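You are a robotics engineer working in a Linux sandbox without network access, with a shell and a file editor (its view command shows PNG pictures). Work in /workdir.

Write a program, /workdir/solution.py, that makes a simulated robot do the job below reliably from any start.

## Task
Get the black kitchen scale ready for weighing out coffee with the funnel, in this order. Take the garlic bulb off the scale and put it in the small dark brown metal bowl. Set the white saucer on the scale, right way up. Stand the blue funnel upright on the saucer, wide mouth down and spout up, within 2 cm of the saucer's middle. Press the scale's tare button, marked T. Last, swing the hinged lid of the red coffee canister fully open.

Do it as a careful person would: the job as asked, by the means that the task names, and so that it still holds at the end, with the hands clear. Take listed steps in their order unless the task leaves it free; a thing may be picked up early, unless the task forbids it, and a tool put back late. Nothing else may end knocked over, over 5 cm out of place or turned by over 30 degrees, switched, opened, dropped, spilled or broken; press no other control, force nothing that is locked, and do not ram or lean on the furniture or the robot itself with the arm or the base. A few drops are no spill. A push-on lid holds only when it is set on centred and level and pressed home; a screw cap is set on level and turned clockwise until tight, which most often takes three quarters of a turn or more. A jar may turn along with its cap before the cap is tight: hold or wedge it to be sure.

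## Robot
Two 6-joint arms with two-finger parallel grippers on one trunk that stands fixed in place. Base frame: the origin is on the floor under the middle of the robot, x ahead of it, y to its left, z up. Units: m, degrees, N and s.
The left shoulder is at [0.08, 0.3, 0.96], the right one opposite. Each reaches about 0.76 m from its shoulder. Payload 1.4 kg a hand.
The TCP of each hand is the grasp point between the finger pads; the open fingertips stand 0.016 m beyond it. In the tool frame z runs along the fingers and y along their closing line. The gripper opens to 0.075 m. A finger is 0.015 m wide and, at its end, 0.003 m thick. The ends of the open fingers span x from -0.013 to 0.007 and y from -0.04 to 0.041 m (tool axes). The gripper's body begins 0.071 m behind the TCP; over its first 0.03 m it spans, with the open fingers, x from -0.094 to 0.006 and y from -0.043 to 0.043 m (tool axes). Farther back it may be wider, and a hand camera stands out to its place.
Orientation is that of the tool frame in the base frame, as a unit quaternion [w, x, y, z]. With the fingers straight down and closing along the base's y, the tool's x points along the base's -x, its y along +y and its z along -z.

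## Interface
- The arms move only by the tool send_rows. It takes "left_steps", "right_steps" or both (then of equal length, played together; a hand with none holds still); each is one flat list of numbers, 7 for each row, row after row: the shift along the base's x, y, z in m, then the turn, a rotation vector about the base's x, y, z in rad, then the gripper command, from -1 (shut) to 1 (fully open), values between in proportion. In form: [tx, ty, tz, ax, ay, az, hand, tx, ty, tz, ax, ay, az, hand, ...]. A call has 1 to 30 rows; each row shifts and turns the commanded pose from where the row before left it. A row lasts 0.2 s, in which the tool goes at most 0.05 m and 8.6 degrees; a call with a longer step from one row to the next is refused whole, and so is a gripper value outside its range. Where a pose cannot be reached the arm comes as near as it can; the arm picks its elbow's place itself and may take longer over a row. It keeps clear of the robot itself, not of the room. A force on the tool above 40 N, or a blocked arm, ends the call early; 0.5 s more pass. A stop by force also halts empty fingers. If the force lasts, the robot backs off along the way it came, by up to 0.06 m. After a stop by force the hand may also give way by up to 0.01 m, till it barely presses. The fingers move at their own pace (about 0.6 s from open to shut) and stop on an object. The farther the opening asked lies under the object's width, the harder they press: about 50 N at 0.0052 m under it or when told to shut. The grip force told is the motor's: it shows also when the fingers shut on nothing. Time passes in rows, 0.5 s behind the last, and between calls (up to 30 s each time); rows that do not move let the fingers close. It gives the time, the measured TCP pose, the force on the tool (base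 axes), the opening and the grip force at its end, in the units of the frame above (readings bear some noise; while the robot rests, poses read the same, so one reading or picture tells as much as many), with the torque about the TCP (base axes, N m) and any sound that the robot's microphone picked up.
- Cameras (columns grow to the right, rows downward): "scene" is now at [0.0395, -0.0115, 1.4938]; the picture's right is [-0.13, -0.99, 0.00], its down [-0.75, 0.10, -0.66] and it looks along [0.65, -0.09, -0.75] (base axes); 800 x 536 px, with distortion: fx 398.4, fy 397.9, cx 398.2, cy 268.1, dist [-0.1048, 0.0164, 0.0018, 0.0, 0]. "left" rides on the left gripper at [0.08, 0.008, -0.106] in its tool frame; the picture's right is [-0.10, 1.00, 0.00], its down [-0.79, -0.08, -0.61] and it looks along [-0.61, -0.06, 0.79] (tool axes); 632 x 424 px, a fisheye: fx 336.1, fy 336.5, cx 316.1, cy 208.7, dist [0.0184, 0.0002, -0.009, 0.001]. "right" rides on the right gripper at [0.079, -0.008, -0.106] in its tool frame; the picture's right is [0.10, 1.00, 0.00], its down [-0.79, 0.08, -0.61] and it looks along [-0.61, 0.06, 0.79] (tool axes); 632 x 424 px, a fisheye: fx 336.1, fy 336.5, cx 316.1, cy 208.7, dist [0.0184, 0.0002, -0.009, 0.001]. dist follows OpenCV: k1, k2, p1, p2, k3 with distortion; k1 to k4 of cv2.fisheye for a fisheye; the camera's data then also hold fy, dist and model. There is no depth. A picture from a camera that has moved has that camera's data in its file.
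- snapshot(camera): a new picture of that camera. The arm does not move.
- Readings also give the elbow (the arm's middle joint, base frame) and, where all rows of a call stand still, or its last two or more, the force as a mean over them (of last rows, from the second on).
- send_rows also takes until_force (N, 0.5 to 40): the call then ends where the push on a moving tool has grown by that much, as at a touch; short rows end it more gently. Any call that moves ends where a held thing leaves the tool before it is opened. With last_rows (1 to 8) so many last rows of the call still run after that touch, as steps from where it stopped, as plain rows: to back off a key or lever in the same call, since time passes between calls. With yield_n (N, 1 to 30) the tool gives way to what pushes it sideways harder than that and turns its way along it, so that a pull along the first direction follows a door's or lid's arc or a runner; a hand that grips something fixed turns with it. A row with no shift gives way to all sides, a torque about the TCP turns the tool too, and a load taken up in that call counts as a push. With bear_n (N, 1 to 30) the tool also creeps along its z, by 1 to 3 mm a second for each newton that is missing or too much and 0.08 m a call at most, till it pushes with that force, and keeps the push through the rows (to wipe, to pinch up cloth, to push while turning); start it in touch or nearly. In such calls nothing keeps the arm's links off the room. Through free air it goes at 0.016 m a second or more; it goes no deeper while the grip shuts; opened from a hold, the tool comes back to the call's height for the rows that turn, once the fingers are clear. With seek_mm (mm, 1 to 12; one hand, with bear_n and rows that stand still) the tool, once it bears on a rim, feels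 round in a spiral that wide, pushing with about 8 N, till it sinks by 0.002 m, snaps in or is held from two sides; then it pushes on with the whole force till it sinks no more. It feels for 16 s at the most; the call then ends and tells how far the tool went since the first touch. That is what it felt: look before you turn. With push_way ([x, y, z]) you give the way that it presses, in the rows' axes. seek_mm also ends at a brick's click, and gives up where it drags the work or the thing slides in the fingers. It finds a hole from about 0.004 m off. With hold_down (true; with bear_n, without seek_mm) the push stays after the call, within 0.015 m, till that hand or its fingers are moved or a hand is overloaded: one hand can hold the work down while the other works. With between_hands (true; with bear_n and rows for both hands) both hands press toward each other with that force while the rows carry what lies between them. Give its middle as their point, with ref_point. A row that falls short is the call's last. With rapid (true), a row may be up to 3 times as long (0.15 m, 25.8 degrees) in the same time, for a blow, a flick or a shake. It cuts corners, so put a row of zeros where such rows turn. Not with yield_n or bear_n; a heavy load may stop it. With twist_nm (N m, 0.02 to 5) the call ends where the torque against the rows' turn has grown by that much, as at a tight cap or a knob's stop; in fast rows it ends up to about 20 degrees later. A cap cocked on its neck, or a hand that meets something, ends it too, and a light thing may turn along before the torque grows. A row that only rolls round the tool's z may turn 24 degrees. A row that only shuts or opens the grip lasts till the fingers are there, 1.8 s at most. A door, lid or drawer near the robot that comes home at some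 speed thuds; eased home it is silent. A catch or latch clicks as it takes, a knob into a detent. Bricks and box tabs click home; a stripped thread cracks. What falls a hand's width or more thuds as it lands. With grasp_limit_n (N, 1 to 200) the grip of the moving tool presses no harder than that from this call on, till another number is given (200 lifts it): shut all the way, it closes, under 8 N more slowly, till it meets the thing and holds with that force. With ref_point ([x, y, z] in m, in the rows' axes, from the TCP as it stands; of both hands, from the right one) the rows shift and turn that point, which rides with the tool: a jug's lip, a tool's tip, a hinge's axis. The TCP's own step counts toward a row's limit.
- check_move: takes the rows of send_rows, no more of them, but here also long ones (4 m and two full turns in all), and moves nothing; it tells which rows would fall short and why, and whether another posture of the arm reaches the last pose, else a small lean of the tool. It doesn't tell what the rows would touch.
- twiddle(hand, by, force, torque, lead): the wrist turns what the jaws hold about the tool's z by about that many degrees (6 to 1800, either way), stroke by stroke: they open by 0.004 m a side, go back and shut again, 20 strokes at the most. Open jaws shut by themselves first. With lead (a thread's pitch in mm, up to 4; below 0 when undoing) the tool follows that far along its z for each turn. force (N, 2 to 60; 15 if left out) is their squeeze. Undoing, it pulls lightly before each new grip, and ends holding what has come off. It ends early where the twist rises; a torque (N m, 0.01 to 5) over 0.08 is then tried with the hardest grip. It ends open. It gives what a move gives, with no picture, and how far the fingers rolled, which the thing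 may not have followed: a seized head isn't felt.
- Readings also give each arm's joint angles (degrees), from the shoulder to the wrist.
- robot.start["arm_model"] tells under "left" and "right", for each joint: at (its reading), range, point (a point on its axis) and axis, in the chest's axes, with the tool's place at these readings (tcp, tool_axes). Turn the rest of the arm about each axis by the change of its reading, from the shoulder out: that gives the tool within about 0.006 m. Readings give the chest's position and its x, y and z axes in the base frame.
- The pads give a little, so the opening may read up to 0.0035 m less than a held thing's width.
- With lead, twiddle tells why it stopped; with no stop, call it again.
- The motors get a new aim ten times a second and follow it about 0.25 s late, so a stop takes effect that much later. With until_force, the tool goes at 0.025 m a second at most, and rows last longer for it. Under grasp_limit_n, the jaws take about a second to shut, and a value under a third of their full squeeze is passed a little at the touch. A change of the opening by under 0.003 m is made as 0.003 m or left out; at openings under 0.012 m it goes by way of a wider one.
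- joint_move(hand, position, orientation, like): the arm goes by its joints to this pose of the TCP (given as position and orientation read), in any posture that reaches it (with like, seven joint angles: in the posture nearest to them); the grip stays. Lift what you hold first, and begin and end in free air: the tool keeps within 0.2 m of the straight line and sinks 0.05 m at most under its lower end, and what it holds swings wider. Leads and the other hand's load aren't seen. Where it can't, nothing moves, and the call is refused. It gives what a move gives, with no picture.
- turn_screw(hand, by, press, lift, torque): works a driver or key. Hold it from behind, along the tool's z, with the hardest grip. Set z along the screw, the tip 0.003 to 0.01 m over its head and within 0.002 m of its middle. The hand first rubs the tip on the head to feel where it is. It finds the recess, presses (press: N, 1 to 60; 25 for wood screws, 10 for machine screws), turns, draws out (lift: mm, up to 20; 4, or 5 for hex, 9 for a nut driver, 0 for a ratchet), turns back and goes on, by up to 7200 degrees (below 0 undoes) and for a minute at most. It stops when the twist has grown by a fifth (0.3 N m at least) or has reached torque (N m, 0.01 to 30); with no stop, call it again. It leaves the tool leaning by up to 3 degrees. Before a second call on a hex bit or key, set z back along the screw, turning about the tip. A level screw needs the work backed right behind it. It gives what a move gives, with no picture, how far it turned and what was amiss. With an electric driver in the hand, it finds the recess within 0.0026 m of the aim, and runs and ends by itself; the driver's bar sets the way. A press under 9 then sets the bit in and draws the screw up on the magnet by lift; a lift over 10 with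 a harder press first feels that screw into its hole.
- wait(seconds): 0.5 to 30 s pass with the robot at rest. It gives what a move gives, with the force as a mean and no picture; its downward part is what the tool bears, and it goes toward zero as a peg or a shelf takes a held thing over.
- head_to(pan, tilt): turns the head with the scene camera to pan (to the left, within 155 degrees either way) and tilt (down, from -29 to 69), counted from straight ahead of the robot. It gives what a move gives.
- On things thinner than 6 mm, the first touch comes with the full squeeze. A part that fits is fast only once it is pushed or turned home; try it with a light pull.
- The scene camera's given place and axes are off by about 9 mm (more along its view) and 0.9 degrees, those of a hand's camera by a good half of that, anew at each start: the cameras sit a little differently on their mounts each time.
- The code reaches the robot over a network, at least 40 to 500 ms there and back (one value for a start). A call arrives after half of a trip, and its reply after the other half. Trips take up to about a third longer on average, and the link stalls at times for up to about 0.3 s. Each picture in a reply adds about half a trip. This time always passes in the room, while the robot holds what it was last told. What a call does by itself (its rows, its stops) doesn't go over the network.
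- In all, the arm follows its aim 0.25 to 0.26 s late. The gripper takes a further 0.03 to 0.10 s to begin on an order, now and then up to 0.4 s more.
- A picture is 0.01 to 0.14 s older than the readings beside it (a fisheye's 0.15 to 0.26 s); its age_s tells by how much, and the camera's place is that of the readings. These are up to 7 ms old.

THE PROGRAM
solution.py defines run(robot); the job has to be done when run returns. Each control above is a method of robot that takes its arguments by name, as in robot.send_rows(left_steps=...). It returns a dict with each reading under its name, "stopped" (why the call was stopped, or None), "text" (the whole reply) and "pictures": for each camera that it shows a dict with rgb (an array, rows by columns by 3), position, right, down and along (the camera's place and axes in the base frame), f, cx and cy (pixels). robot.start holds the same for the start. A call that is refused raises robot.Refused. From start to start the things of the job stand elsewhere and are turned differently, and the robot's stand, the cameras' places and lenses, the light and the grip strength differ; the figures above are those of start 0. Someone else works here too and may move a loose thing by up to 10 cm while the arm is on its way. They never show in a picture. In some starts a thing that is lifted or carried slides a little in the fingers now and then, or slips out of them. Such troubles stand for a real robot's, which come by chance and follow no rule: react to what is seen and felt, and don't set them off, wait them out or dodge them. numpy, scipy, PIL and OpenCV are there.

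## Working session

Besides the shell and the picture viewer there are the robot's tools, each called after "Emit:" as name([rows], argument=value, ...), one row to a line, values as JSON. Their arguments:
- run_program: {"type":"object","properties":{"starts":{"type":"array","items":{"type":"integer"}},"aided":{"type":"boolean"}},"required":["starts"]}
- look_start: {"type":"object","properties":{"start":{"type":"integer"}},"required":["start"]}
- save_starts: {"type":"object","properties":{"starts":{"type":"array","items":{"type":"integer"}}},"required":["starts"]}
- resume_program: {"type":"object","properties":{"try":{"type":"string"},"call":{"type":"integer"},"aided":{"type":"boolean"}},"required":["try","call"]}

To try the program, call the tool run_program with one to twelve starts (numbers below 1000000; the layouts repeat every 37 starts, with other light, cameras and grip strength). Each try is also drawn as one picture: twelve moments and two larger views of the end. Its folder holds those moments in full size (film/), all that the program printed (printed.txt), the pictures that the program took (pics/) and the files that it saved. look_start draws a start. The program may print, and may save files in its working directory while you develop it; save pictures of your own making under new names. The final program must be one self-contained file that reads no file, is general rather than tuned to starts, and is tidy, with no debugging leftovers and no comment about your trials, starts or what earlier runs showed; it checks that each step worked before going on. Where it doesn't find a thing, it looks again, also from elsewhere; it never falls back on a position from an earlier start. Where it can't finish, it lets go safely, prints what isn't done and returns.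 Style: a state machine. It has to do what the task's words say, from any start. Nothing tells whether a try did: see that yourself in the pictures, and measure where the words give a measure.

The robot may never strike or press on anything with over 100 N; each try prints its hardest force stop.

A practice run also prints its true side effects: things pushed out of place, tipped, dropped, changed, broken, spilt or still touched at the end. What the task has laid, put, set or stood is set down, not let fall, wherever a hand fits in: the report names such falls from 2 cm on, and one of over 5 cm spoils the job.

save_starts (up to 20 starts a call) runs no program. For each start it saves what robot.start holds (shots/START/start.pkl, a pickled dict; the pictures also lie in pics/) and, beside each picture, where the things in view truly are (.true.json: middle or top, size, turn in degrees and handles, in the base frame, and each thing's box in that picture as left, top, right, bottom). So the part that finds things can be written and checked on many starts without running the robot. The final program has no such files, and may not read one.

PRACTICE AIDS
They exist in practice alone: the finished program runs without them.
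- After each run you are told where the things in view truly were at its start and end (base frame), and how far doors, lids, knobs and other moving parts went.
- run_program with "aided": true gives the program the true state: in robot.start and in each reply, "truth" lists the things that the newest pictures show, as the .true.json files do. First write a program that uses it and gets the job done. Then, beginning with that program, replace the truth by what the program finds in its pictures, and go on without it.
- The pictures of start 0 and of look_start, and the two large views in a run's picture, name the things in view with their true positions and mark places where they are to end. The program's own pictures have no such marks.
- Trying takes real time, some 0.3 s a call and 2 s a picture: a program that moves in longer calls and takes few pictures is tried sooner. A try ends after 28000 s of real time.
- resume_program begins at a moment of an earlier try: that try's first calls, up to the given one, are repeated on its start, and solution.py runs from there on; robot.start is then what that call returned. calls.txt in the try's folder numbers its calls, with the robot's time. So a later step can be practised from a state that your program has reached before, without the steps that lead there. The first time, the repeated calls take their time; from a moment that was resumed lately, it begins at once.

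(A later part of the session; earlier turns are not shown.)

```bash
cd /workdir; cat src/p5_job.py | sed -n 1,420p
```

```text
# ---------------------------------------------------------------- planning

SWINGS = np.array([0, 10, -10, 20, -20, 32, -32, 45, -45, 60, -60, 75, -75]) * DEG


def garlic_grasp(R):
    return Pose(0.015 * UP - R @ [0.0, 0.0, 0.007], R)


def funnel_grasp(R):
    return Pose(0.099 * UP - R @ [-0.003, 0.0, 0.002], R)


def saucer_grasp(R):
    """One finger over the saucer's rim and one under it."""
    lower_tip = R @ [0.0, -np.sign(R[2, 1]) * (GRIPS["saucer"].opening / 2 + 0.003), 0.016]
    return Pose(-0.054 * level(R[:, 2]) + 0.0035 * UP - lower_tip, R)


def canister_grasp(R):
    """The canister is as wide as the hand opens: the fingertips go just to its middle."""
    return Pose(0.046 * UP - R @ UPPER_TIP, R)


def tab_grasp(R, angle=0.0):
    """The lid's tab pinched by its sides, in the canister's axes."""
    tab = HINGE + turn([0, angle, 0]) @ [-0.087, 0.0, 0.0]
    return Pose(tab - 0.005 * UP - R @ UPPER_TIP, R)


class Grip(collections.namedtuple(
        "Grip", "sides grasp tilts rolls slope opening widths force pivots")):
    """How a thing is taken. `widths` bound the opening of a hand that holds it, and `pivots`
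    tells how freely it can turn about the tool's axes."""

    def back(self, R):
        """The direction from which the hand comes, and in which it backs off."""
        return unit(-R[:, 2] * [1, 1, self.slope])


GRIPS = {
    "garlic": Grip(("right", "left"), garlic_grasp, (25, 30, 35, 40, 44, 47, 50, 53, 56, 17, 9),
                   (0,), 1, opening=FULL_OPENING, widths=(0.025, 0.06), force=14, pivots=0),
    "saucer": Grip(("left", "right"), saucer_grasp, (58, 53, 48), (90, -90), 0.6,
                   opening=0.03, widths=(0.001, 0.012), force=40, pivots=1),
    "funnel": Grip(("right", "left"), funnel_grasp, (45, 50, 55, 60, 65, 70, 75, 82, 89), (0,), 1,
                   opening=0.05, widths=(0.008, 0.022), force=14, pivots=1),
    "canister": Grip(SIDES, canister_grasp, (63, 61, 65, 67, 60, 59, 58, 57), (0,), 0.22,
                     opening=FULL_OPENING, widths=(0.07, 0.08), force=40, pivots=(0.1, 1, 0.1)),
    "lid": Grip(("left",), tab_grasp, (46, 52, 58), (0,), 1,
                opening=0.046, widths=(0.018, 0.028), force=50, pivots=0),
}
# The headings, counted from the tab's line, at which the canister seats between the fingers.
CANISTER_HEADINGS = {"left": 22.5 * DEG, "right": 112.5 * DEG}

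# Where each thing is set down. Garlic that only the left arm reaches is first drawn nearer.
# The hand stops at `hover` over the spot; `reserve` is kept in reach for a thing that slides.
Errand = collections.namedtuple("Errand", "name support spot hover reserve", defaults=[0])
ERRANDS = {
    "garlic": [Errand("garlic", "bowl", 0.014 * UP, hover=0.065),
               Errand("garlic", "scale", PAN + [-0.035, -0.04, 0.001], hover=0.02)],
    "saucer": [Errand("saucer", "scale", PAN - 0.001 * UP, hover=0.02)],
    "funnel": [Errand("funnel", "saucer", SAUCER_WELL * UP, hover=0.02, reserve=0.04)],
}


def needed(plan, complaint):
    if plan is None:
        raise Setback(complaint)
    return plan


class Planner:
    """Chooses hands and attitudes that are in reach and keep clear of the things."""

    def __init__(self, world, arms):
        self.world, self.arms = world, arms

    @staticmethod
    def attitudes(arm, point, tilts, rolls=(0,)):
        """Tool attitudes for working at a point, the most comfortable first."""
        ranks = itertools.product(range(len(SWINGS)), range(len(tilts)), range(len(rolls)))
        for i, j, k in sorted(ranks, key=lambda rank: np.dot(rank, [1.1, 1, 0.5])):
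            roll = rolls[k] * DEG
            yield attitude(arm.heading_to(point, roll) + SWINGS[i], tilts[j] * DEG, roll)

    def target(self, errand):
        return self.world.pose(errand.support)(errand.spot)

    def setting(self, errand, held, R):
        """The tool's pose at which the thing, held as given, just rests on its target."""
        thing, part = Pose(R=R) @ held, SHAPES[errand.name][0]
        middle = thing(part.middle) if errand.name == "garlic" else thing.p
        return Pose(self.target(errand) - np.r_[middle[:2], thing(part.points)[:, 2].min()], R)

    def setting_attitude(self, arm, errand, held, R, opening, height, leeway):
        """An attitude for setting down from a height, as level as can be, what is held so;
        or None."""
        target, spare = self.target(errand), [errand.name]
        if errand.support == "bowl":
            options = self.attitudes(arm, target, (22, 27, 32, 37))
            spare.append("bowl")
        else:
            righting = np.cross((R @ held.R)[:, 2], UP)
            levelled = [turn(share * righting) @ R for share in (1, 0.6, 0.3, 0)]
            options = (turn((arm.heading_to(target, roll_of(S)) + swing - heading_of(S)) * UP) @ S
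                       for S in levelled for swing in SWINGS)
        for option in options:
            pose = self.setting(errand, held, option)
            if arm.fits([pose, pose.shifted(height * UP)], opening, spare, 0.003 * leeway, leeway):
                return option
        return None

    def errand(self, name):
        """An errand for a thing, the arm that does it and its grasp of the thing; or None."""
        grip, thing = GRIPS[name], self.world.pose(name)
        for leeway, errand, side in itertools.product((1, 0.3), ERRANDS[name], grip.sides):
            arm, height = self.arms[side], errand.hover + leeway * errand.reserve
            if errand.support == "bowl" and apart(self.target(errand), arm.chain.points[0]) > 0.63:
                continue
            for R in self.attitudes(arm, thing.p, grip.tilts, grip.rolls):
                grasp = grip.grasp(R)
                pose = thing @ grasp
                poses = [pose, pose.shifted(0.03 * UP), pose.shifted(0.07 * grip.back(R))]
                if arm.fits(poses, grip.opening, [name], leeway=leeway) and self.setting_attitude(
                        arm, errand, grasp.inverse(), R, 0.015, height, leeway) is not None:
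                    return errand, arm, grasp
        return None

    def canister_hold(self, side, name, *places, leeway=0.3):
        """A grasp of the canister, or of its lid, that works at all these places; or None."""
        grip = GRIPS[name]
        heading = CANISTER_HEADINGS[side] if name == "canister" else 0.0
        for tilt in grip.tilts:
            grasp = grip.grasp(attitude(heading, tilt * DEG))
            ways = [[pose, pose.shifted(0.07 * grip.back(pose.R))]
                    for pose in (place @ grasp for place in places)]
            if all(self.arms[side].fits(way, grip.opening, ["canister"], 0.005 + 0.003 * leeway,
                                        leeway) for way in ways):
                return grasp
        return None

    def both_reach(self, place, leeway=0.3):
        return all(self.canister_hold(side, name, place, leeway=leeway)
                   for side, name in (("right", "canister"), ("left", "lid")))

    def meeting_place(self):
        """A place beside the scale where both hands can work on the canister; or None."""
        scale, now = self.world.pose("scale"), self.world.pose("canister")
        for x, yaw in itertools.product((-0.09, -0.105, -0.12), (-50, -60, -40)):
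            place = Pose(scale([x, 0.16, 0.0]), turn(yaw * DEG * UP))
            if self.both_reach(place, 1) and self.canister_hold("left", "canister", now, place):
                return place
        return None


# ---------------------------------------------------------------- looking

class Watch:
    """Makes all calls to the robot, keeps the readings and looks for the things."""

    VIEWS = (("scene", 0, 50), ("scene", 22, 48), ("scene", -22, 48), ("left",), ("right",))

    def __init__(self, robot, world):
        self.robot, self.world = robot, world
        self.at_rest, self.doubted = True, {}
        self.garlic_in_bowl, self.display_is_zero = False, None

    def call(self, control, **arguments):
        try:
            reply = getattr(self.robot, control)(**arguments)
        except self.robot.Refused as refusal:
            raise Setback(f"{control} was refused: {refusal}") from refusal
        self.world.readings = {**self.world.readings, **reply}
        self.at_rest = control in ("wait", "snapshot")
        return reply

    def picture(self, camera):
        if not self.at_rest:
            self.call("wait", seconds=0.5)
        return Picture(camera, self.call("snapshot", camera=camera)["pictures"][camera])

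    def study(self, picture):
        """Learn from a picture, and find the lid anew if it is not at its angle. The scene
        camera cannot tell a shut lid from one that is ajar."""
        verdict = self.world.observe(picture)
        if verdict.get("canister") and verdict.get("lid") is False and (
                picture.camera in SIDES or self.world.lid_angle() > 60 * DEG):
            verdict["lid"] = self.world.search_lid(picture)
        return verdict

    def look(self, camera):
        return self.study(self.picture(camera))

    def confirm(self, camera, name):
        """Look again, and give up the move if a thing has gone from its place. Where the same
        place was doubted before and the thing was then found there, it counts as in place."""
        picture = self.picture(camera)
        first = self.study(picture)[name]
        if first is False:
            self.world.loosen(name, spread([0.004, 0.004, 0], 0))
            first = self.world.observe(picture, {name})[name] is True
        second = first or self.look("scene")[name]
        place = self.world.pose(name).p
        again = np.linalg.norm(place - self.doubted.get(name, np.inf)) < 0.008
        if not second and False in (first, second) and not again:
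            self.doubted[name] = place
            raise Setback(f"the {name} is not where it was")

    def follow(self, side, name):
        """Find a held thing between the fingers, where it may have slid."""
        picture = self.picture(side)
        for shift, degrees in ((0.002, 3), (0.006, 8), (0.012, 15)):
            self.world.loosen(name, spread(shift, np.multiply(degrees, GRIPS[name].pivots)))
            if self.world.observe(picture)[name] is not False:
                return
        self.look("scene")

    def find_canister(self, side, places):
        """Try the canister at these places in turn. It is left at the first if none fits."""
        picture, doubt = self.picture(side), spread([0.007, 0.007, 0.001], [0.3, 0.3, 4])
        for place in places:
            self.world.put("canister", place, doubt)
            if self.study(picture)["canister"]:
                return
        self.world.put("canister", places[0], doubt)

    def look_into_bowl(self, picture):
        """The bowl is dark inside, so the garlic shows in it as a pale patch."""
        colours = self.world.colours(picture, "bowl", BOWL_MOUTH)
        if colours is not None:
            red, green, blue = colours.T
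            if np.mean((green > 80) & (blue > 0.75 * red)) > 0.035:
                self.garlic_in_bowl = True
                self.world.drop("garlic")

    def read_display(self, picture):
        """Its text is centred, so blank ends mean a weight of one digit."""
        colours = self.world.colours(picture, "scale", DISPLAY_LINE)
        if colours is not None:
            line = colours[:, 1].reshape(4, -1).mean(0)
            self.display_is_zero = min(*line[:3], *line[-3:]) > 0.8 * colours[:, 1].max()

    def survey(self, held):
        """Find all things but the held one, in view after view. Gives those not found."""
        world, self.display_is_zero = self.world, None
        wanted = [name for name in THINGS if name != held]
        lost = {name for name in wanted if name not in world.places}
        for camera, *head in self.VIEWS:
            if head:
                self.call("head_to", pan=head[0], tilt=head[1])
            picture = self.picture(camera)
            verdict = self.study(picture)
            lost |= {name for name in wanted if verdict.get(name) is False}
            for name in list(wanted):
                if name == "garlic" and not verdict.get(name) and "bowl" not in wanted:
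                    self.look_into_bowl(picture)
                if (verdict.get(name) or name == "garlic" and self.garlic_in_bowl
                        or name in lost and world.search(picture, name)):
                    wanted.remove(name)
            if "canister" in world.places and "lid" not in world.places:
                world.put_lid(0.0, 0)
            if "scale" not in wanted and head and self.display_is_zero is None:
                self.read_display(picture)
            if not wanted and verdict.get("lid") is not False:
                break
        return [name for name in wanted if name in lost]


# ---------------------------------------------------------------- the job

class Job:
    """The state machine. Each state is a method that returns the next state.

    survey -> the first step that is not done -> survey ... -> finish
    A setback in any state leads through recover back to survey.
    """

    MISHAPS_PER_HOLD, TRIES_PER_STEP, SETBACKS = 2, 8, 20

    def __init__(self, robot):
        self.world = World(robot.start)
        self.watch = Watch(robot, self.world)
        self.arms = {side: Arm(side, self.world, self.watch.call) for side in SIDES}
        self.planner = Planner(self.world, self.arms)
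        self.steps = [
            ("the garlic in the bowl", lambda: self.watch.garlic_in_bowl,
             functools.partial(self.pick, "garlic")),
            ("the saucer on the scale", lambda: self.rests("saucer", 0.02, 5),
             functools.partial(self.pick, "saucer")),
            ("the funnel on the saucer", self.funnel_stands,
             functools.partial(self.pick, "funnel")),
            ("the scale tared", self.tared, self.tare),
            ("the lid's catch undone", self.unlatched, self.unlatch),
            ("the canister back in its place", self.canister_at_home, self.return_canister),
            ("the lid fully open", self.lid_open, self.swing_lid),
        ]
        self.undone, self.tries = self.steps, collections.Counter()
        self.errand = self.carrier = self.taken_at = self.canister_home = None
        self.clicked, self.mishaps = False, 0

    def run(self):
        state, setbacks = self.survey, 0
        while state:
            try:
                state = state()
            except Setback as setback:
                print(f"Setback: {setback}.")
                setbacks += 1
                state = self.recover if setbacks <= self.SETBACKS else self.finish

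    # ---- what holds

    def holds(self, arm, name):
        low, high = GRIPS[name].widths
        return arm.opening == 0 and low < self.world.opening(arm.side) < high

    def rests(self, name, within, degrees):
        pose, target = self.world.pose(name), self.planner.target(ERRANDS[name][0])
        return apart(pose.p, target) < within and pose.lean() < degrees * DEG

    def funnel_stands(self):
        """Judged more strictly just after it is set down than from the taring on."""
        return self.rests("funnel", 0.013, 10) if self.clicked else self.rests("funnel", 0.009, 7)

    def tared(self):
        return self.clicked and self.watch.display_is_zero in (True, None)

    def unlatched(self):
        return self.world.lid_angle() > 14 * DEG

    def lid_open(self):
        return self.world.lid_angle() > LID_OPEN - 4 * DEG

    def around_canister(self, arm):
        if "canister" not in self.world.places or self.world.opening(arm.side) < 0.07:
            return False
        tip = self.world.pose("canister").local(arm.tool(UPPER_TIP))
        return np.hypot(*tip[:2]) < 0.02 and tip[2] < HINGE[2]

    def canister_at_home(self):
        now = self.world.pose("canister")
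        step = now.step_to(self.canister_home or now)
        return np.linalg.norm(step[:3]) < 0.02 and np.linalg.norm(step[3:]) < 15 * DEG

    # ---- parts of steps

    def reach(self, arm, name, goal, back, opening, stops=(0.075, 0.05, 0.025, 0, 0)):
        """Come up to `goal()`, a pose at a thing, with a look and a correction at each stop."""
        self.watch.look(arm.side)
        arm.opening = opening
        arm.travel(goal().shifted(stops[0] * back))
        for distance in stops[1:]:
            self.watch.confirm(arm.side, name)
            arm.way_out = (stops[0] - distance) * back
            arm.settle(goal().shifted(distance * back), PRECISION + 0.1 * (distance - stops[-1]))

    def close_on(self, arm, name, force=None):
        arm.grip(0, force or GRIPS[name].force)
        if not self.holds(arm, name):
            raise Setback(f"the {arm.side} hand has missed the {name}")

    def let_go(self, arm, name):
        """Open the hand where the thing has come to rest, and back off."""
        world, grip, R = self.world, GRIPS[name], arm.tool.R
        rest = Pose(world.pose(name).p)
        rest.p[2] = world.ground(name, rest.p).max()
        arm.grip(world.opening(arm.side) + 0.012)
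        world.put(name, rest, spread([0.005, 0.005, 0.002], [2, 2, 0]))
        self.carrier = None
        if name == "garlic":
            arm.way_out = 0.07 * UP
        else:
            arm.opening, arm.way_out = grip.opening, 0.06 * grip.back(R)
            arm.glide(rest @ grip.grasp(R), pace=0.004, relax=True)
        arm.withdraw()

    def clasp_canister(self, arm, *later_places):
        """Slide the open fingers on until the canister gives way, then close, gently first.
        The left hand comes at a slant, so that the lid's tab passes well between its fingers."""
        world, grip = self.world, GRIPS["canister"]
        grasp = needed(self.planner.canister_hold(arm.side, "canister", world.pose("canister"),
                                                  *later_places),
                       f"the {arm.side} arm cannot take the canister")

        def goal(slant=0.0):
            return world.pose("canister") @ Pose(R=turn(slant * UP)) @ grasp

        slanted = functools.partial(goal, -10 * DEG if arm.side == "left" else 0.0)
        world.loosen("canister", spread([0.002, 0.002, 0], [0, 0, 3]))
        self.reach(arm, "canister", slanted, grip.back(slanted().R), FULL_OPENING,
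                   (0.08, 0.06, 0.022))
        untouched, back = world.pose("canister").shifted(0), grip.back(goal().R)
        self.canister_home = self.canister_home or untouched
        arm.settle(goal().shifted(0.022 * back))
        self.watch.confirm(arm.side, "canister")
        if apart(world.pose("canister").p, untouched.p) > 0.008:
            raise Setback(f"the {arm.side} hand has caught on the canister")
        arm.settle(goal().shifted(0.021 * back))
        arm.way_out = 0.075 * back
        arm.glide(goal().shifted(-0.004 * level(back)), pace=0.003)
        world.loosen("canister", spread([0.008, 0.008, 0], [0, 0, 5]))
        self.close_on(arm, "canister", force=6)
        self.close_on(arm, "canister")
        self.watch.look(arm.side)

    def slide_off_canister(self, arm):
        """The canister can jam in the open hand and come along with it. Then it is pushed back,
        and the hand rocks as it backs off again."""
        world, R = self.world, arm.tool.R
        rest, back = world.pose("canister").shifted(0), GRIPS["canister"].back(R)
        heading, tilt = heading_of(R), min(tilt_of(R), 67 * DEG)
        for rock in np.array([0, 4, 7]) * DEG:
            attitudes = [attitude(heading + rock * np.cos(k * np.pi), tilt, rock * np.sin(k) / 2)
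                         for k in range(10)]
            arm.glide(*[canister_grasp(S).shifted(rest.p + 0.004 * k * back)
                        for k, S in enumerate(attitudes, 1)], pace=0.005, relax=True)
            self.watch.find_canister(arm.side, [rest.shifted(dragged * level(back))
```

```bash
cd /workdir; sed -n 420,720p src/p5_job.py
```

```text
            self.watch.find_canister(arm.side, [rest.shifted(dragged * level(back))
                                                for dragged in (0.0, 0.02, 0.04)])
            if not self.around_canister(arm):
                return
        raise Setback(f"the canister is jammed in the {arm.side} hand")

    def release_canister(self, arm):
        world = self.world
        if world.held_by(arm.side):
            self.watch.follow(arm.side, "canister")
            now = world.pose("canister")
            rest = Pose([*now.p[:2], COUNTER], turn(now.yaw() * UP))
            world.put("canister", rest, spread([0.004, 0.004, 0.001], [0.3, 0.3, 3]))
            if self.holds(arm, "canister"):
                arm.settle(rest.shifted(-0.001 * UP) @ now.inverse() @ arm.tool, pace=0.005)
        around = self.around_canister(arm)
        arm.grip(FULL_OPENING)
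        if around:
            self.slide_off_canister(arm)
        arm.withdraw(0.04 * GRIPS["canister"].back(arm.tool.R) + 0.01 * UP)
        world.loosen("canister", spread([0.004, 0.004, 0], [0, 0, 2]))
        self.watch.look(arm.side)

    def carry_canister(self, place):
        world, arm = self.world, self.arms["left"]
        self.clasp_canister(arm, place)
        world.put("canister", arm.tool.inverse() @ world.pose("canister"), spread(0.002, 2), "left")

        def over_place(height):
            return place.shifted(height * UP) @ world.pose("canister").inverse() @ arm.tool

        arm.travel(over_place(0.008), pace=0.012, margin=0.006)
        self.watch.follow(arm.side, "canister")
        if self.holds(arm, "canister"):
            arm.settle(over_place(0.003), tolerance=0.003, pace=0.006)
        self.release_canister(arm)

    def pull_apart(self, lifter, holder):
        """Lift the tab and press the canister down, harder step by step, till the lid comes."""
        pinch, hold = lifter.tool, holder.tool
        for _ in range(16):
            for _ in range(3):
                if holder.lead()[2] > -lifter.lead()[2] - 0.025:
                    holder.glide(hold.shifted(-0.012 * UP), pace=0.005)
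            lifter.glide(Pose([*pinch.p[:2], lifter.tool.p[2] + 0.01], pinch.R), pace=0.004)
            if (lifter.tool.p - pinch.p - holder.tool.p + hold.p)[2] > 0.026:
                return
        raise Setback("the lid's catch does not give")

    # ---- the states

    def survey(self):
        for arm in self.arms.values():
            if arm is self.carrier:
                arm.travel(self.taken_at, pace=0.02)
            else:
                arm.park()
        missing = self.watch.survey(self.errand.name if self.carrier else None)
        if missing:
            raise Setback("not found: " + ", ".join(missing))
        if self.carrier:
            self.mishaps += 1
            return self.set_down if self.mishaps <= self.MISHAPS_PER_HOLD else self.put_back
        self.undone = list(itertools.dropwhile(lambda step: step[1](), self.steps))
        if not self.undone:
            return self.finish
        words, _, state = self.undone[0]
        self.tries[words] += 1
        return state if self.tries[words] <= self.TRIES_PER_STEP else self.finish

    def pick(self, name):
        world, grip = self.world, GRIPS[name]
        self.errand, arm, grasp = needed(self.planner.errand(name), f"no arm can take the {name}")
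        self.clicked, self.mishaps = False, 0
        self.reach(arm, name, lambda: world.pose(name) @ grasp, grip.back(grasp.R), grip.opening)
        held = arm.tool.inverse() @ world.pose(name)
        self.close_on(arm, name)
        world.put(name, held, spread(0.003, 4 * grip.pivots), arm.side)
        self.carrier, self.taken_at = arm, arm.tool.shifted(0.03 * UP)
        self.watch.follow(arm.side, name)
        arm.glide(self.taken_at, pace=0.01)
        return self.set_down

    def set_down(self):
        world, planner, arm, errand = self.world, self.planner, self.carrier, self.errand
        name = errand.name

        def over_target(height):
            self.watch.follow(arm.side, name)
            if not self.holds(arm, name):
                raise Setback(f"the {name} has slipped out")
            held = arm.tool.inverse() @ world.pose(name)
            R = planner.setting_attitude(arm, errand, held, arm.tool.R,
                                         world.opening(arm.side) + 0.012, errand.hover, leeway=0)
            pose = planner.setting(errand, held, needed(R, f"the {name} cannot be set down"))
            return pose.shifted(height * UP)

        arm.travel(over_target(errand.hover), pace=0.02)
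        self.watch.confirm(arm.side, errand.support)
        arm.settle(over_target(errand.hover / 2))
        arm.settle(over_target(0), pace=0.006)
        self.let_go(arm, name)
        picture = self.watch.picture(arm.side)
        if errand.support == "bowl":
            self.watch.look_into_bowl(picture)
        world.observe(picture)
        return self.survey

    def put_back(self):
        """Set the held thing down where it was taken, so that it can be taken anew."""
        world, arm, name = self.world, self.carrier, self.errand.name
        arm.travel(self.taken_at, pace=0.02)
        self.watch.follow(arm.side, name)
        thing = world.pose(name)
        height = thing(SHAPES[name][0].points)[:, 2].min() - world.ground(name, thing.p).max()
        arm.settle(arm.tool.shifted(-height * UP), pace=0.006)
        self.let_go(arm, name)
        return self.survey

    def tare(self):
        world, arm = self.world, self.arms["right"]

        def on_button(R):
            return Pose(world.pose("scale")(TARE) - R @ LOWER_TIP, R)

        options = self.planner.attitudes(arm, world.pose("scale")(TARE), (25, 30, 35, 40, 45))
        R = needed(next((R for R in options if arm.fits(
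            [on_button(R).shifted(z * UP) for z in (0.004, 0.04)], 0)), None),
            "the tare button is out of reach")
        self.reach(arm, "scale", lambda: on_button(R), UP, 0, (0.05, 0.015, 0.003))
        pressed = on_button(R).shifted(-0.007 * UP)
        self.clicked = False
        for _ in range(12):
            self.clicked |= "click" in str(arm.glide(pressed, pace=0.004).get("heard"))
            if self.clicked and arm.lead()[2] < -0.022:
                break
        arm.withdraw()
        return self.survey

    def unlatch(self):
        """The catch is stronger than the canister is heavy, so one hand holds the canister down
        while the other lifts the tab. First the canister is brought to where both reach it."""
        world, left, right = self.world, self.arms["left"], self.arms["right"]
        now, grip = world.pose("canister"), GRIPS["lid"]
        if not self.planner.both_reach(now):
            self.carry_canister(needed(self.planner.meeting_place(),
                                       "there is no place where both hands reach the canister"))
            return self.survey
        R = self.planner.canister_hold("left", "lid", now).R

        def at_tab(angle=None):
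            return world.pose("canister") @ tab_grasp(R, angle or world.lid_angle())

        self.clasp_canister(right)
        self.reach(left, "canister", at_tab, grip.back(at_tab().R), grip.opening)
        self.close_on(left, "lid")
        self.pull_apart(left, right)
        left.glide(at_tab(32 * DEG), pace=0.01, relax=True)
        right.ease()
        left.settle(at_tab(32 * DEG), tolerance=0.005)
        left.grip(grip.opening)
        left.withdraw()
        world.put_lid(24 * DEG, 5)
        self.watch.look("left")
        self.release_canister(right)
        return self.survey

    def return_canister(self):
        self.carry_canister(self.canister_home)
        return self.survey

    def swing_lid(self):
        """Closed fingers go under the lid and push it round its hinge to the stop."""
        world, arm = self.world, self.arms["left"]
        start, end = min(world.lid_angle(), 90 * DEG) - 4 * DEG, LID_OPEN + 5 * DEG

        def under_lid(R, angle):
            point = HINGE + turn([0, angle, 0]) @ [-0.068, 0.0, -0.006]
            return Pose(world.pose("canister")(point) - R @ FINGERTIP, R)

        options = self.planner.attitudes(arm, world.pose("lid").p, (85, 80, 75, 70), (90, -90))
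        R = needed(next((R for R in options if arm.fits(
            [under_lid(R, start).shifted(-0.09 * level(R[:, 2])), under_lid(R, start),
             under_lid(R, end)], 0, ["canister"])), None),
            "the lid is out of reach")
        back = -level(R[:, 2])
        self.reach(arm, "canister", lambda: under_lid(R, start), back, 0, (0.09, 0.045, 0))
        for angle in np.linspace(start, end, int((end - start) / (10 * DEG)) + 2)[1:]:
            arm.glide(under_lid(R, angle), pace=0.006)
        arm.withdraw()
        world.put_lid(LID_OPEN, 5)
        self.watch.look(arm.side)
        return self.survey

    def recover(self):
        """Free the hands, but keep what is still held well."""
        world = self.world
        self.watch.call("wait", seconds=1)
        for arm in self.arms.values():
            name = world.held_by(arm.side)
            if name == "canister" or self.around_canister(arm):
                self.release_canister(arm)
            elif name and self.holds(arm, name):
                continue
            elif name:
                foot = world.pose(name).p
                foot[2] = world.ground(name, foot).mean()
                world.put(name, Pose(foot), spread([0.02, 0.02, 0.005], [5, 5, 0]))
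                self.carrier, arm.way_out = None, 0.06 * GRIPS[name].back(arm.tool.R)
            arm.ease()
            if arm.opening == 0 and world.opening(arm.side) > 0.001:
                arm.grip(world.opening(arm.side) + 0.02)
            arm.withdraw()
        return self.survey

    def finish(self):
        """End with empty hands, clear of everything, and tell what is left undone."""
        if self.undone:
            with contextlib.suppress(Setback):
                if self.carrier:
                    self.put_back()
            with contextlib.suppress(Setback):
                self.recover()
                if self.canister_home and not self.canister_at_home():
                    self.return_canister()
            with contextlib.suppress(Setback):
                self.recover()
                for arm in self.arms.values():
                    arm.park()
            print("Not done: " + "; ".join(words for words, _, _ in self.undone) + ".")
        else:
            print("The scale is ready and the canister is open.")


def run(robot):
    Job(robot).run()
```

```bash
cd /workdir; python3 -c "
import cv2,numpy as np
d='runs/037_start1034/pics/'
names=['084_right','085_right','092_right','098_right','105_scene','113_right']
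ims=[]
for n in names:
    im=cv2.imread(d+n+'.png'); im=cv2.resize(im,(632,424)); cv2.putText(im,n,(5,20),0,0.7,(0,255,255),2); ims.append(im)
cv2.imwrite('pics/m.png',np.vstack([np.hstack(ims[:2]),np.hstack(ims[2:4]),np.hstack(ims[4:])]))
"
```

```text
(no output)
```

View /workdir/pics/m.png

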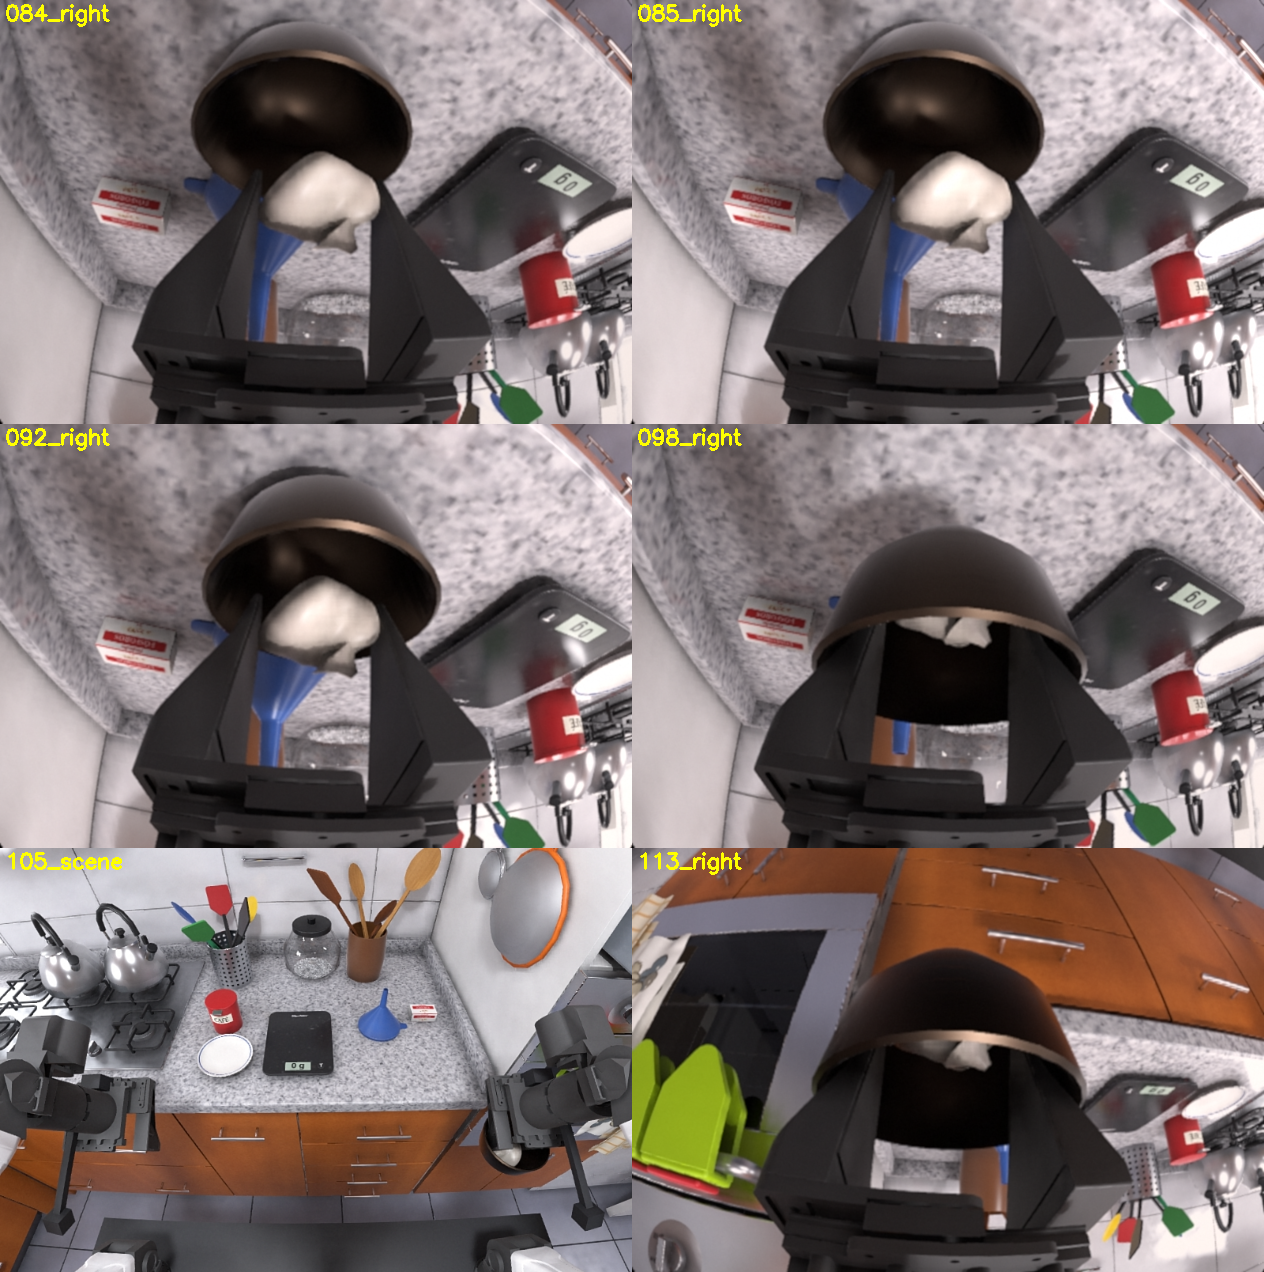

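```bash
cd /workdir; cat src/p1_geometry.py
```

```text
"""Get a kitchen scale ready for weighing out coffee with a funnel.

Every picture is compared with shape models of the things and of the fingers. One Kalman
filter turns the edges found into the things' poses and into the errors of the arms and
cameras. The arms are steered by these corrected poses, and a state machine takes the steps
in order, checks each in a new picture and repeats what did not hold.
"""
import collections
import contextlib
import functools
import itertools

import cv2
import numpy as np
from scipy.ndimage import map_coordinates
from scipy.spatial import ConvexHull
from scipy.spatial.transform import Rotation

SIDES = ("left", "right")
THINGS = ("canister", "scale", "saucer", "funnel", "bowl", "garlic")
UP = np.array([0.0, 0.0, 1.0])
DEG = np.pi / 180

# Measures in metres. A thing's own origin is the middle of its foot.
COUNTER = 0.90
WORK_AREA = ((0.25, 0.90), (-0.50, 0.50))
SCALE_SIZE = (0.2205, 0.17, 0.018)
PAN = np.array([0.018, 0.0, 0.018])
DISPLAY = np.array([-0.085, -0.001, 0.018])
DISPLAY_SIZE = (0.025, 0.061)
TARE = np.array([-0.086, -0.055, 0.021])
HINGE = np.array([0.042, 0.0, 0.087])
LID_OPEN = 105 * DEG
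LABEL_HALF_WIDTH = 43 * DEG
SAUCER_RADIUS = 0.07
SAUCER_WELL = 0.017
FOOT_RADII = {"scale": 0.08, "canister": 0.04, "funnel": 0.055, "saucer": 0.038, "bowl": 0.025,
              "garlic": 0.008}
YAW_DOUBTS = {"scale": 5, "canister": 12}
FULL_OPENING = 0.075
FINGERTIP = np.array([0.002, 0.0, 0.016])
UPPER_TIP = np.array([-0.0046, 0.0, 0.016])
LOWER_TIP = np.array([0.0067, 0.0, 0.016])


# ---------------------------------------------------------------- geometry

def unit(v):
    return v / (np.linalg.norm(v, axis=-1, keepdims=True) + 1e-12)


def turn(vector):
    return cv2.Rodrigues(np.asarray(vector, float))[0]


def turn_vector(matrix):
    return Rotation.from_matrix(matrix).as_rotvec()


def attitude(heading, tilt, roll=0.0):
    """Tool axes for fingers that lean by `tilt` from straight down toward `heading`."""
    down = np.diag([-1.0, 1.0, -1.0])
    return turn(heading * UP) @ turn([0, -tilt, 0]) @ down @ turn(roll * UP)


def heading_of(R):
    return np.arctan2(R[1, 2], R[0, 2])


def tilt_of(R):
    return np.arccos(np.clip(-R[2, 2], -1, 1))


def roll_of(R):
    return np.arctan2(R[2, 1], -R[2, 0])


def level(direction):
    return unit(direction * [1, 1, 0])


def apart(a, b):
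    """The distance of two points as seen from above."""
    return np.linalg.norm((a - b)[..., :2], axis=-1)


class Pose:
    """A rigid placement. J, if given, is its shift and turn per unit of the filter's state."""

    def __init__(self, p=(0, 0, 0), R=np.eye(3), J=None):
        self.p, self.R, self.J = np.array(p, float), R, J

    def __call__(self, points):
        return np.asarray(points) @ self.R.T + self.p

    def local(self, points):
        return (np.asarray(points) - self.p) @ self.R

    def __matmul__(self, other):
        p, J = self(other.p), None
        if self.J is not None:
            J = self.J.copy()
            J[:3] += np.cross(J[3:].T, p - self.p).T
        return Pose(p, self.R @ other.R, J)

    def inverse(self):
        return Pose(-self.p @ self.R, self.R.T)

    def shifted(self, shift):
        return Pose(self.p + shift, self.R)

    def step_to(self, other):
        return np.r_[other.p - self.p, turn_vector(other.R @ self.R.T)]

    def stepped(self, step):
        return Pose(self.p + step[:3], turn(step[3:]) @ self.R)

    def lean(self):
        return np.arccos(np.clip(self.R[2, 2], -1, 1))

    def yaw(self):
        return np.arctan2(self.R[1, 0], self.R[0, 0])


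def circle(radius, z, x=0.0, n=48):
    a = np.arange(n) * 2 * np.pi / n
    return np.c_[x + radius * np.cos(a), radius * np.sin(a), np.full(n, z)]


def lathe(*profile, x=0.0):
    return np.vstack([circle(radius, z, x) for radius, z in profile])


def box(xs, ys, zs):
    return np.array(list(itertools.product(xs, ys, zs)), float)


def slab(length, width, corner, zs):
    ring = circle(corner, 0.0, n=24) @ turn(7.5 * DEG * UP).T
    ring[:, :2] += np.sign(ring[:, :2]) * [length / 2 - corner, width / 2 - corner]
    return np.vstack([ring + z * UP for z in zs])


# ---------------------------------------------------------------- shape models

class Solid:
    """A convex part. With a cue, its silhouette is looked for; it always hides and obstructs."""

    def __init__(self, points, cue=None, rough=0.0003, edge_where=None):
        self.points, self.cue, self.rough, self.edge_where = points, cue, rough, edge_where
        self.hull = ConvexHull(points)
        self.planes = np.unique(self.hull.equations.round(6), axis=0)
        self.middle = points.mean(0)
        self.radius = np.linalg.norm(points - self.middle, axis=1).max()

    def skin(self):
        """Points all over the surface, about a centimetre apart, corners included."""
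        corners = self.points[self.hull.simplices]
        edges = [corners + share * (np.roll(corners, 1, 1) - corners)
                 for share in np.linspace(0.1, 0.9, 9)]
        points = np.vstack([self.points, np.reshape(edges, (-1, 3))])
        cells = np.rint(points / [0.01, 0.01, 0.008])
        return points[np.unique(cells, axis=0, return_index=True)[1]]

    def outline(self, eye, step):
        """Silhouette points from `eye`, about `step` radians apart, with tangent and outward."""
        ahead = unit(self.middle - eye)
        side = unit(np.cross(ahead, [0.011, 0.023, 1.0]))
        rays = self.points - eye
        depth = np.maximum(rays @ ahead, 1e-3)
        flat = np.c_[rays @ side, rays @ np.cross(ahead, side)] / depth[:, None]
        loop = cv2.convexHull((1000 * flat).astype(np.float32), returnPoints=False).ravel()
        loop = np.r_[loop, loop[0]]
        run = np.r_[0, np.cumsum(np.linalg.norm(np.diff(flat[loop], axis=0), axis=1))]
        at = np.arange(0, run[-1], max(step, run[-1] / 90))
        i = np.clip(np.searchsorted(run, at, "right") - 1, 0, len(loop) - 2)
        share = (at - run[i]) / np.maximum(run[i + 1] - run[i], 1e-9)
        chord = self.points[loop[i + 1]] - self.points[loop[i]]
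        points = self.points[loop[i]] + chord * share[:, None]
        outward = unit(np.cross(chord, points - eye))
        outward *= np.sign(np.sum(outward * (points - self.middle), 1))[:, None]
        keep = slice(None) if self.edge_where is None else self.edge_where(points)
        return points[keep], unit(chord)[keep], outward[keep]

    def gap(self, points):
        """The least distance of the points from the surface, below zero inside."""
        near = points[np.linalg.norm(points - self.middle, axis=1) < self.radius + 0.07]
        return (near @ self.planes[:, :3].T + self.planes[:, 3]).max(1).min(initial=0.07)

    def entry(self, eye, points, grow):
        """Share of the way from `eye` to each point at which the ray enters; inf if it misses."""
        rate = (points - eye) @ self.planes[:, :3].T
        start = self.planes[:, :3] @ eye + self.planes[:, 3] - grow
        t = -start / np.where(abs(rate) < 1e-12, 1e-12, rate)
        enter = np.where(rate < 0, t, 0.0).max(1)
        leave = np.where(rate >= 0, t, np.inf).min(1)
        return np.where(enter < leave, enter, np.inf)


class Marking:
    """A line or a border on a surface, seen only from the side that it faces."""

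    def __init__(self, points, outward, facing, cue, rough=0.0003, grazing=0.2):
        self.points, self.cue, self.rough, self.grazing = points, cue, rough, grazing
        self.outward = np.broadcast_to(outward, points.shape)
        self.facing = np.broadcast_to(facing, points.shape)

    def outline(self, eye, _step):
        keep = np.sum(self.facing * unit(eye - self.points), 1) > self.grazing
        return self.points[keep], np.cross(self.facing, self.outward)[keep], self.outward[keep]


def display_border():
    points, outward = [], []
    for axis, sign in itertools.product((0, 1), (-1, 1)):
        out, along = sign * np.eye(3)[axis], np.eye(3)[1 - axis]
        for share in np.linspace(-0.42, 0.42, 10 - 4 * axis):
            points.append(DISPLAY + out * DISPLAY_SIZE[axis] / 2
                          + along * share * DISPLAY_SIZE[1 - axis])
            outward.append(out)
    return Marking(np.array(points), np.array(outward), UP, "bright")


def saucer_rings():
    """The saucer's edge and the blue line inside it."""
    radial, slope = circle(1.0, 0.0, n=72), 20 * DEG
    return [Marking(circle(0.0701, 0.021, n=72), radial, UP, "pale", rough=0.001, grazing=0.08),
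            Marking(circle(0.0642, 0.0212, n=72), radial * np.cos(slope) + UP * np.sin(slope),
                    UP * np.cos(slope) - radial * np.sin(slope), "line", grazing=0.3)]


def finger(sign):
    """One finger, from the middle of its pad, in the tool's axes."""
    def part(corners, **more):
        return Solid(np.array(corners) * [1, sign, 1], **more)

    tip = [(x, y, 0.016) for x in (0.0067, -0.0046) for y in (0, 0.0029)]
    pad = [(0.0043, 0, 0), (0.0043, 0.0073, 0), (-0.0183, 0, 0)]
    waist = [(0.0085, 0, -0.03), (0.0085, 0.0126, -0.03), (-0.0468, 0.0022, -0.03)]
    root = [(x, y, z) for x in (0.009, -0.094) for y in (0.002, 0.023) for z in (-0.062, -0.07)]
    return [part(tip + pad, cue="dark", edge_where=lambda p: p[:, 2] > 0.0005),
            part(pad + waist, cue="dark", edge_where=lambda p: abs(p[:, 2] + 0.013) < 0.0125),
            part(waist + root + [(-0.05, 0.016, -0.035)])]


SHAPES = {
    "scale": [Solid(slab(*SCALE_SIZE[:2], 0.022, (0.0135, 0.018)), "dark",
                    edge_where=lambda p: p[:, 2] > 0.0178),
              Solid(slab(0.20, 0.15, 0.02, (0.0, 0.0135))), display_border()],
    "canister": [Solid(lathe((0.0395, 0.0015), (0.0395, 0.085)), "red")],
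    "lid": [Solid(lathe((0.0412, -0.002), (0.0412, 0.0068), x=-HINGE[0]), "red"),
            Solid(box((-0.098, -0.08), (-0.012, 0.012), (-0.001, 0.003)))],
    "funnel": [Solid(lathe((0.0555, 0.0), (0.0555, 0.0072), (0.0083, 0.0725)), "blue"),
               Solid(lathe((0.0083, 0.0725), (0.0057, 0.125)), "blue")],
    "saucer": [Solid(lathe((0.038, 0.0), (0.07, 0.019))), *saucer_rings()],
    "bowl": [Solid(lathe((0.0256, 0.0), (0.0419, 0.027), (0.0489, 0.06)), "dark", rough=0.0012,
                   edge_where=lambda p: p[:, 2] > 0.012)],
    "garlic": [Solid(lathe((0.017, 0.0), (0.022, 0.008), (0.018, 0.025), (0.008, 0.033)),
                     "cream", rough=0.003)],
}
WHOLE = {"lid": "canister"}
LEAST_FIT = {"garlic": 0.4}
COLOURS = {
    "scale": lambda red, green, blue: abs(red - blue) < 25,
    "funnel": lambda red, green, blue: blue > 1.25 * red + 4,
    "bowl": lambda red, green, blue: red < 85 and blue < 0.88 * red,
    "garlic": lambda red, green, blue: red > 80 and 0.75 * red < blue < 0.96 * red,
}
BOWL_MOUTH = Marking(np.vstack([circle(0.005 * k, 0.06, n=6 * k) for k in range(1, 9)]),
                     np.eye(3)[0], UP, "bright", grazing=0.4)
DISPLAY_LINE = Marking(box(np.linspace(-0.003, 0.006, 4), np.linspace(-0.025, 0.025, 21), [0])
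                       + DISPLAY, np.eye(3)[0], UP, "bright", grazing=0.4)
LABEL_BAND = Marking(np.vstack([circle(0.04, z, n=180) for z in (0.047, 0.056, 0.065)]),
                     UP, np.tile(circle(1.0, 0.0, n=180), (3, 1)), "bright", grazing=0.3)
FINGERS = {1: finger(1), -1: finger(-1)}
PALM = [Solid(box((-0.094, 0.006), (-0.043, 0.043), (-0.085, -0.071))),
        Solid(lathe((0.033, -0.19), (0.033, -0.085), x=-0.044))]
CAMERA_CASE = [Solid(box((-0.013, 0.013), (-0.013, 0.013), (-0.027, 0.0)))]
CAMERA_STALK = [Solid(box((-0.01, 0.08), (-0.014, 0.014), (-0.132, -0.112)))]
```

```bash
cd /workdir; cat src/p4_motion.py
```

```text
# ---------------------------------------------------------------- moving

PRECISION = 0.0017


class Setback(Exception):
    """Something did not go as planned; the state machine looks again and goes on from there."""


def between(start, goal, shift, angle):
    """Poses from `start` to `goal`, each at most this shift and angle from the one before."""
    step = start.step_to(goal)
    n = int(max(np.linalg.norm(step[:3]) / shift, np.linalg.norm(step[3:]) / angle)) + 1
    return [start.stepped(step * k / n) for k in range(1, n + 1)]


class Arm:
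    """Plans and makes one arm's moves. All poses are true poses of the tool."""

    def __init__(self, side, world, call):
        self.side, self.world, self.call = side, world, call
        self.chain = world.chains[side]
        self.opening = min(world.opening(side), FULL_OPENING)
        self.commanded = world.told_tool(side)
        self.way_out = None

    @property
    def tool(self):
        return self.world.tool(self.side)

    def heading_to(self, point, roll=0.0):
        """The heading at which the wrist is straight when the tool is at this point."""
        x, y = (point - self.chain.points[0])[:2]
        offset = np.linalg.norm(np.cross(self.chain.tool.p - self.chain.points[5],
                                         self.chain.axes[5]))
        return np.arctan2(y, x) - np.arcsin(np.clip(offset * np.sin(roll) / np.hypot(x, y), -1, 1))

    def posture(self, pose, near, leeway):
        """Joint angles for a pose, or None. With `leeway` 1 they leave room for corrections."""
        if near is None:
            x, y = (pose.p - self.chain.points[0])[:2]
            roll = -roll_of(pose.R) if tilt_of(pose.R) > 8 * DEG else 0.0
            near = np.array([-np.arctan2(y, x), 0.3, 1.9, 0.0, np.pi / 2, roll])
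        _, angles, miss = self.world.command_for(self.side, pose, near)
        _, _, elbow, pitch, yaw, _ = angles / DEG
        easy = (10 + 19 * leeway < elbow < 172 - 9 * leeway and abs(pitch) < 88 - 6 * leeway
                and abs(yaw - 90) < 75 - 20 * leeway)
        return angles if miss < 0.001 and easy else None

    def clearance(self, poses, opening, spare=(), near=None, leeway=0):
        """How far the arm and what it holds keep off the counter and the things at each of the
        poses. None if one of them is out of reach."""
        world, held = self.world, self.world.held_by(self.side)
        bodies = [(parts, pose) for _, parts, pose in world.hand(self.side, opening)]
        if held and held not in spare:
            bodies.append((SHAPES[held], self.tool.inverse() @ world.pose(held)))
        skin = np.vstack([pose(part.skin) for parts, pose in bodies for part in parts
                          if isinstance(part, Solid)])
        obstacles = [(SHAPES[name], world.pose(name)) for name in world.places
                     if WHOLE.get(name, name) not in (held, *spare)]
        gaps = []
        for pose in poses:
            near = self.posture(pose, near, leeway)
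            if near is None:
                return None
            forearm = self.chain.frames(near)[2](self.chain.links[2].skin)
            points = np.vstack([pose(skin), forearm])
            gaps.append(min([points[:, 2].min() - COUNTER]
                            + [part.gap(place.local(points)) for parts, place in obstacles
                               for part in parts if isinstance(part, Solid)]))
        return np.array(gaps)

    def fits(self, poses, opening, spare=(), margin=0.002, leeway=1):
        gaps = self.clearance(poses, opening, spare, leeway=leeway)
        return gaps is not None and gaps.min() > margin

    def route(self, goal, margin):
        """The shortest of some detours to a pose that keeps clear of everything."""
        start = self.tool
        back = [unit((self.chain.points[0] - pose.p) * [1, 1, 0]) for pose in (start, goal)]
        middle = start.stepped(start.step_to(goal) / 2)
        across = unit(np.cross(goal.p - start.p, UP))
        ways = []
        for up in (0.0, 0.02, 0.04, 0.07, 0.11, 0.16):
            ways += [[middle.shifted(up * UP + aside * across)]
                     for aside in (0.0, 0.03, -0.03, 0.06, -0.06)]
            ways += [[start.shifted(up * UP + away * back[0]),
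                      goal.shifted(up * UP + away * back[1])] for away in (0.0, 0.05, 0.1)]

        def cost(way):
            corners = np.array([pose.p for pose in (start, *way, goal)])
            return np.linalg.norm(np.diff(corners, axis=0), axis=1).sum() + corners[:, 2].max()

        best, best_way = -np.inf, None
        for way in sorted(ways, key=cost):
            corners = [start, *way, goal]
            poses = [pose for a, b in zip(corners, corners[1:])
                     for pose in between(a, b, 0.025, 10 * DEG)]
            gaps = self.clearance(poses, self.opening, near=self.world.angles(self.side))
            if gaps is None:
                continue
            to_end = np.array([min(np.linalg.norm(pose.p - end.p) for end in (start, goal))
                               for pose in poses])
            spare = (gaps - np.minimum(margin, 0.25 * to_end)).min()
            if spare > 0:
                return corners[1:]
            if spare > best:
                best, best_way = spare, corners[1:]
        if best < -0.7 * margin:
            raise Setback(f"the {self.side} arm has no free way")
        return best_way

    def send(self, steps, **options):
        """Play steps of the commanded pose, with the opening last asked for."""
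        grip = 2 * self.opening / FULL_OPENING - 1
        for first in range(0, len(steps), 30):
            rows = steps[first:first + 30]
            flat = [float(number) for step in rows for number in (*step, grip)]
            reply = self.call("send_rows", **{self.side + "_steps": flat}, **options)
            if reply["stopped"] or "out of reach" in reply["text"]:
                self.commanded = self.world.told_tool(self.side)
                if reply["stopped"]:
                    raise Setback(f"the {self.side} arm was stopped: {reply['stopped']}")
                break
            for step in rows:
                self.commanded = self.commanded.stepped(step)
        return reply

    def glide(self, *goals, pace=0.03, relax=False):
        """Go through poses in straight lines. The command keeps its lead over the soft arm,
        which makes up for friction and load; with `relax` it gives that lead up."""
        at = self.commanded if relax else self.world.told_tool(self.side)
        angles, steps = self.world.angles(self.side), []
        for goal in goals:
            told, angles, _ = self.world.command_for(self.side, goal, angles)
            for pose in between(at, told, pace, 7 * DEG):
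                steps.append(at.step_to(pose))
                at = pose
        return self.send(steps + [np.zeros(6)])

    def lead(self):
        return self.commanded.p - self.world.told_tool(self.side).p

    def miss(self, goal):
        step = self.tool.step_to(goal)
        return max(np.linalg.norm(step[:3]), 0.06 * np.linalg.norm(step[3:]))

    def settle(self, goal, tolerance=PRECISION, pace=0.01):
        """Go to a pose and correct what the joints' friction leaves over."""
        for _ in range(4):
            if self.miss(goal) < tolerance or np.linalg.norm(self.lead()) > 0.025:
                break
            self.glide(goal, pace=pace)

    def travel(self, goal, pace=0.03, margin=0.015):
        self.glide(*self.route(goal, margin), pace=pace, relax=not self.world.held_by(self.side))
        if self.miss(goal) > 0.05:
            raise Setback(f"the {self.side} arm has not got where it was sent")

    def ease(self):
        """Stop pushing."""
        if np.linalg.norm(self.lead()) > 0.012:
            self.glide(self.tool, pace=0.01, relax=True)

    def withdraw(self, shift=None):
        """Back out of where the fingers have reached in."""
        shift, self.way_out = self.way_out if shift is None else shift, None
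        if shift is not None:
            self.glide(self.tool.shifted(shift), pace=0.01, relax=True)

    def grip(self, opening, force=200):
        self.opening = float(np.clip(opening, 0, FULL_OPENING))
        self.send([np.zeros(6)] * 2, grasp_limit_n=force)

    def park(self):
        foot = self.chain.points[0]
        rest = Pose([foot[0] + 0.17, foot[1], COUNTER + 0.15], attitude(0, 22 * DEG))
        tool = self.tool
        if tool.p[2] < COUNTER:
            self.glide(Pose([*tool.p[:2] - [0.01, 0], COUNTER + 0.09], tool.R), rest)
        elif self.miss(rest) > 0.03:
            self.travel(rest)
        if np.linalg.norm(self.lead()) > 0.02:
            self.commanded = self.world.told_tool(self.side)
        if self.opening < FULL_OPENING:
            self.grip(FULL_OPENING)
```

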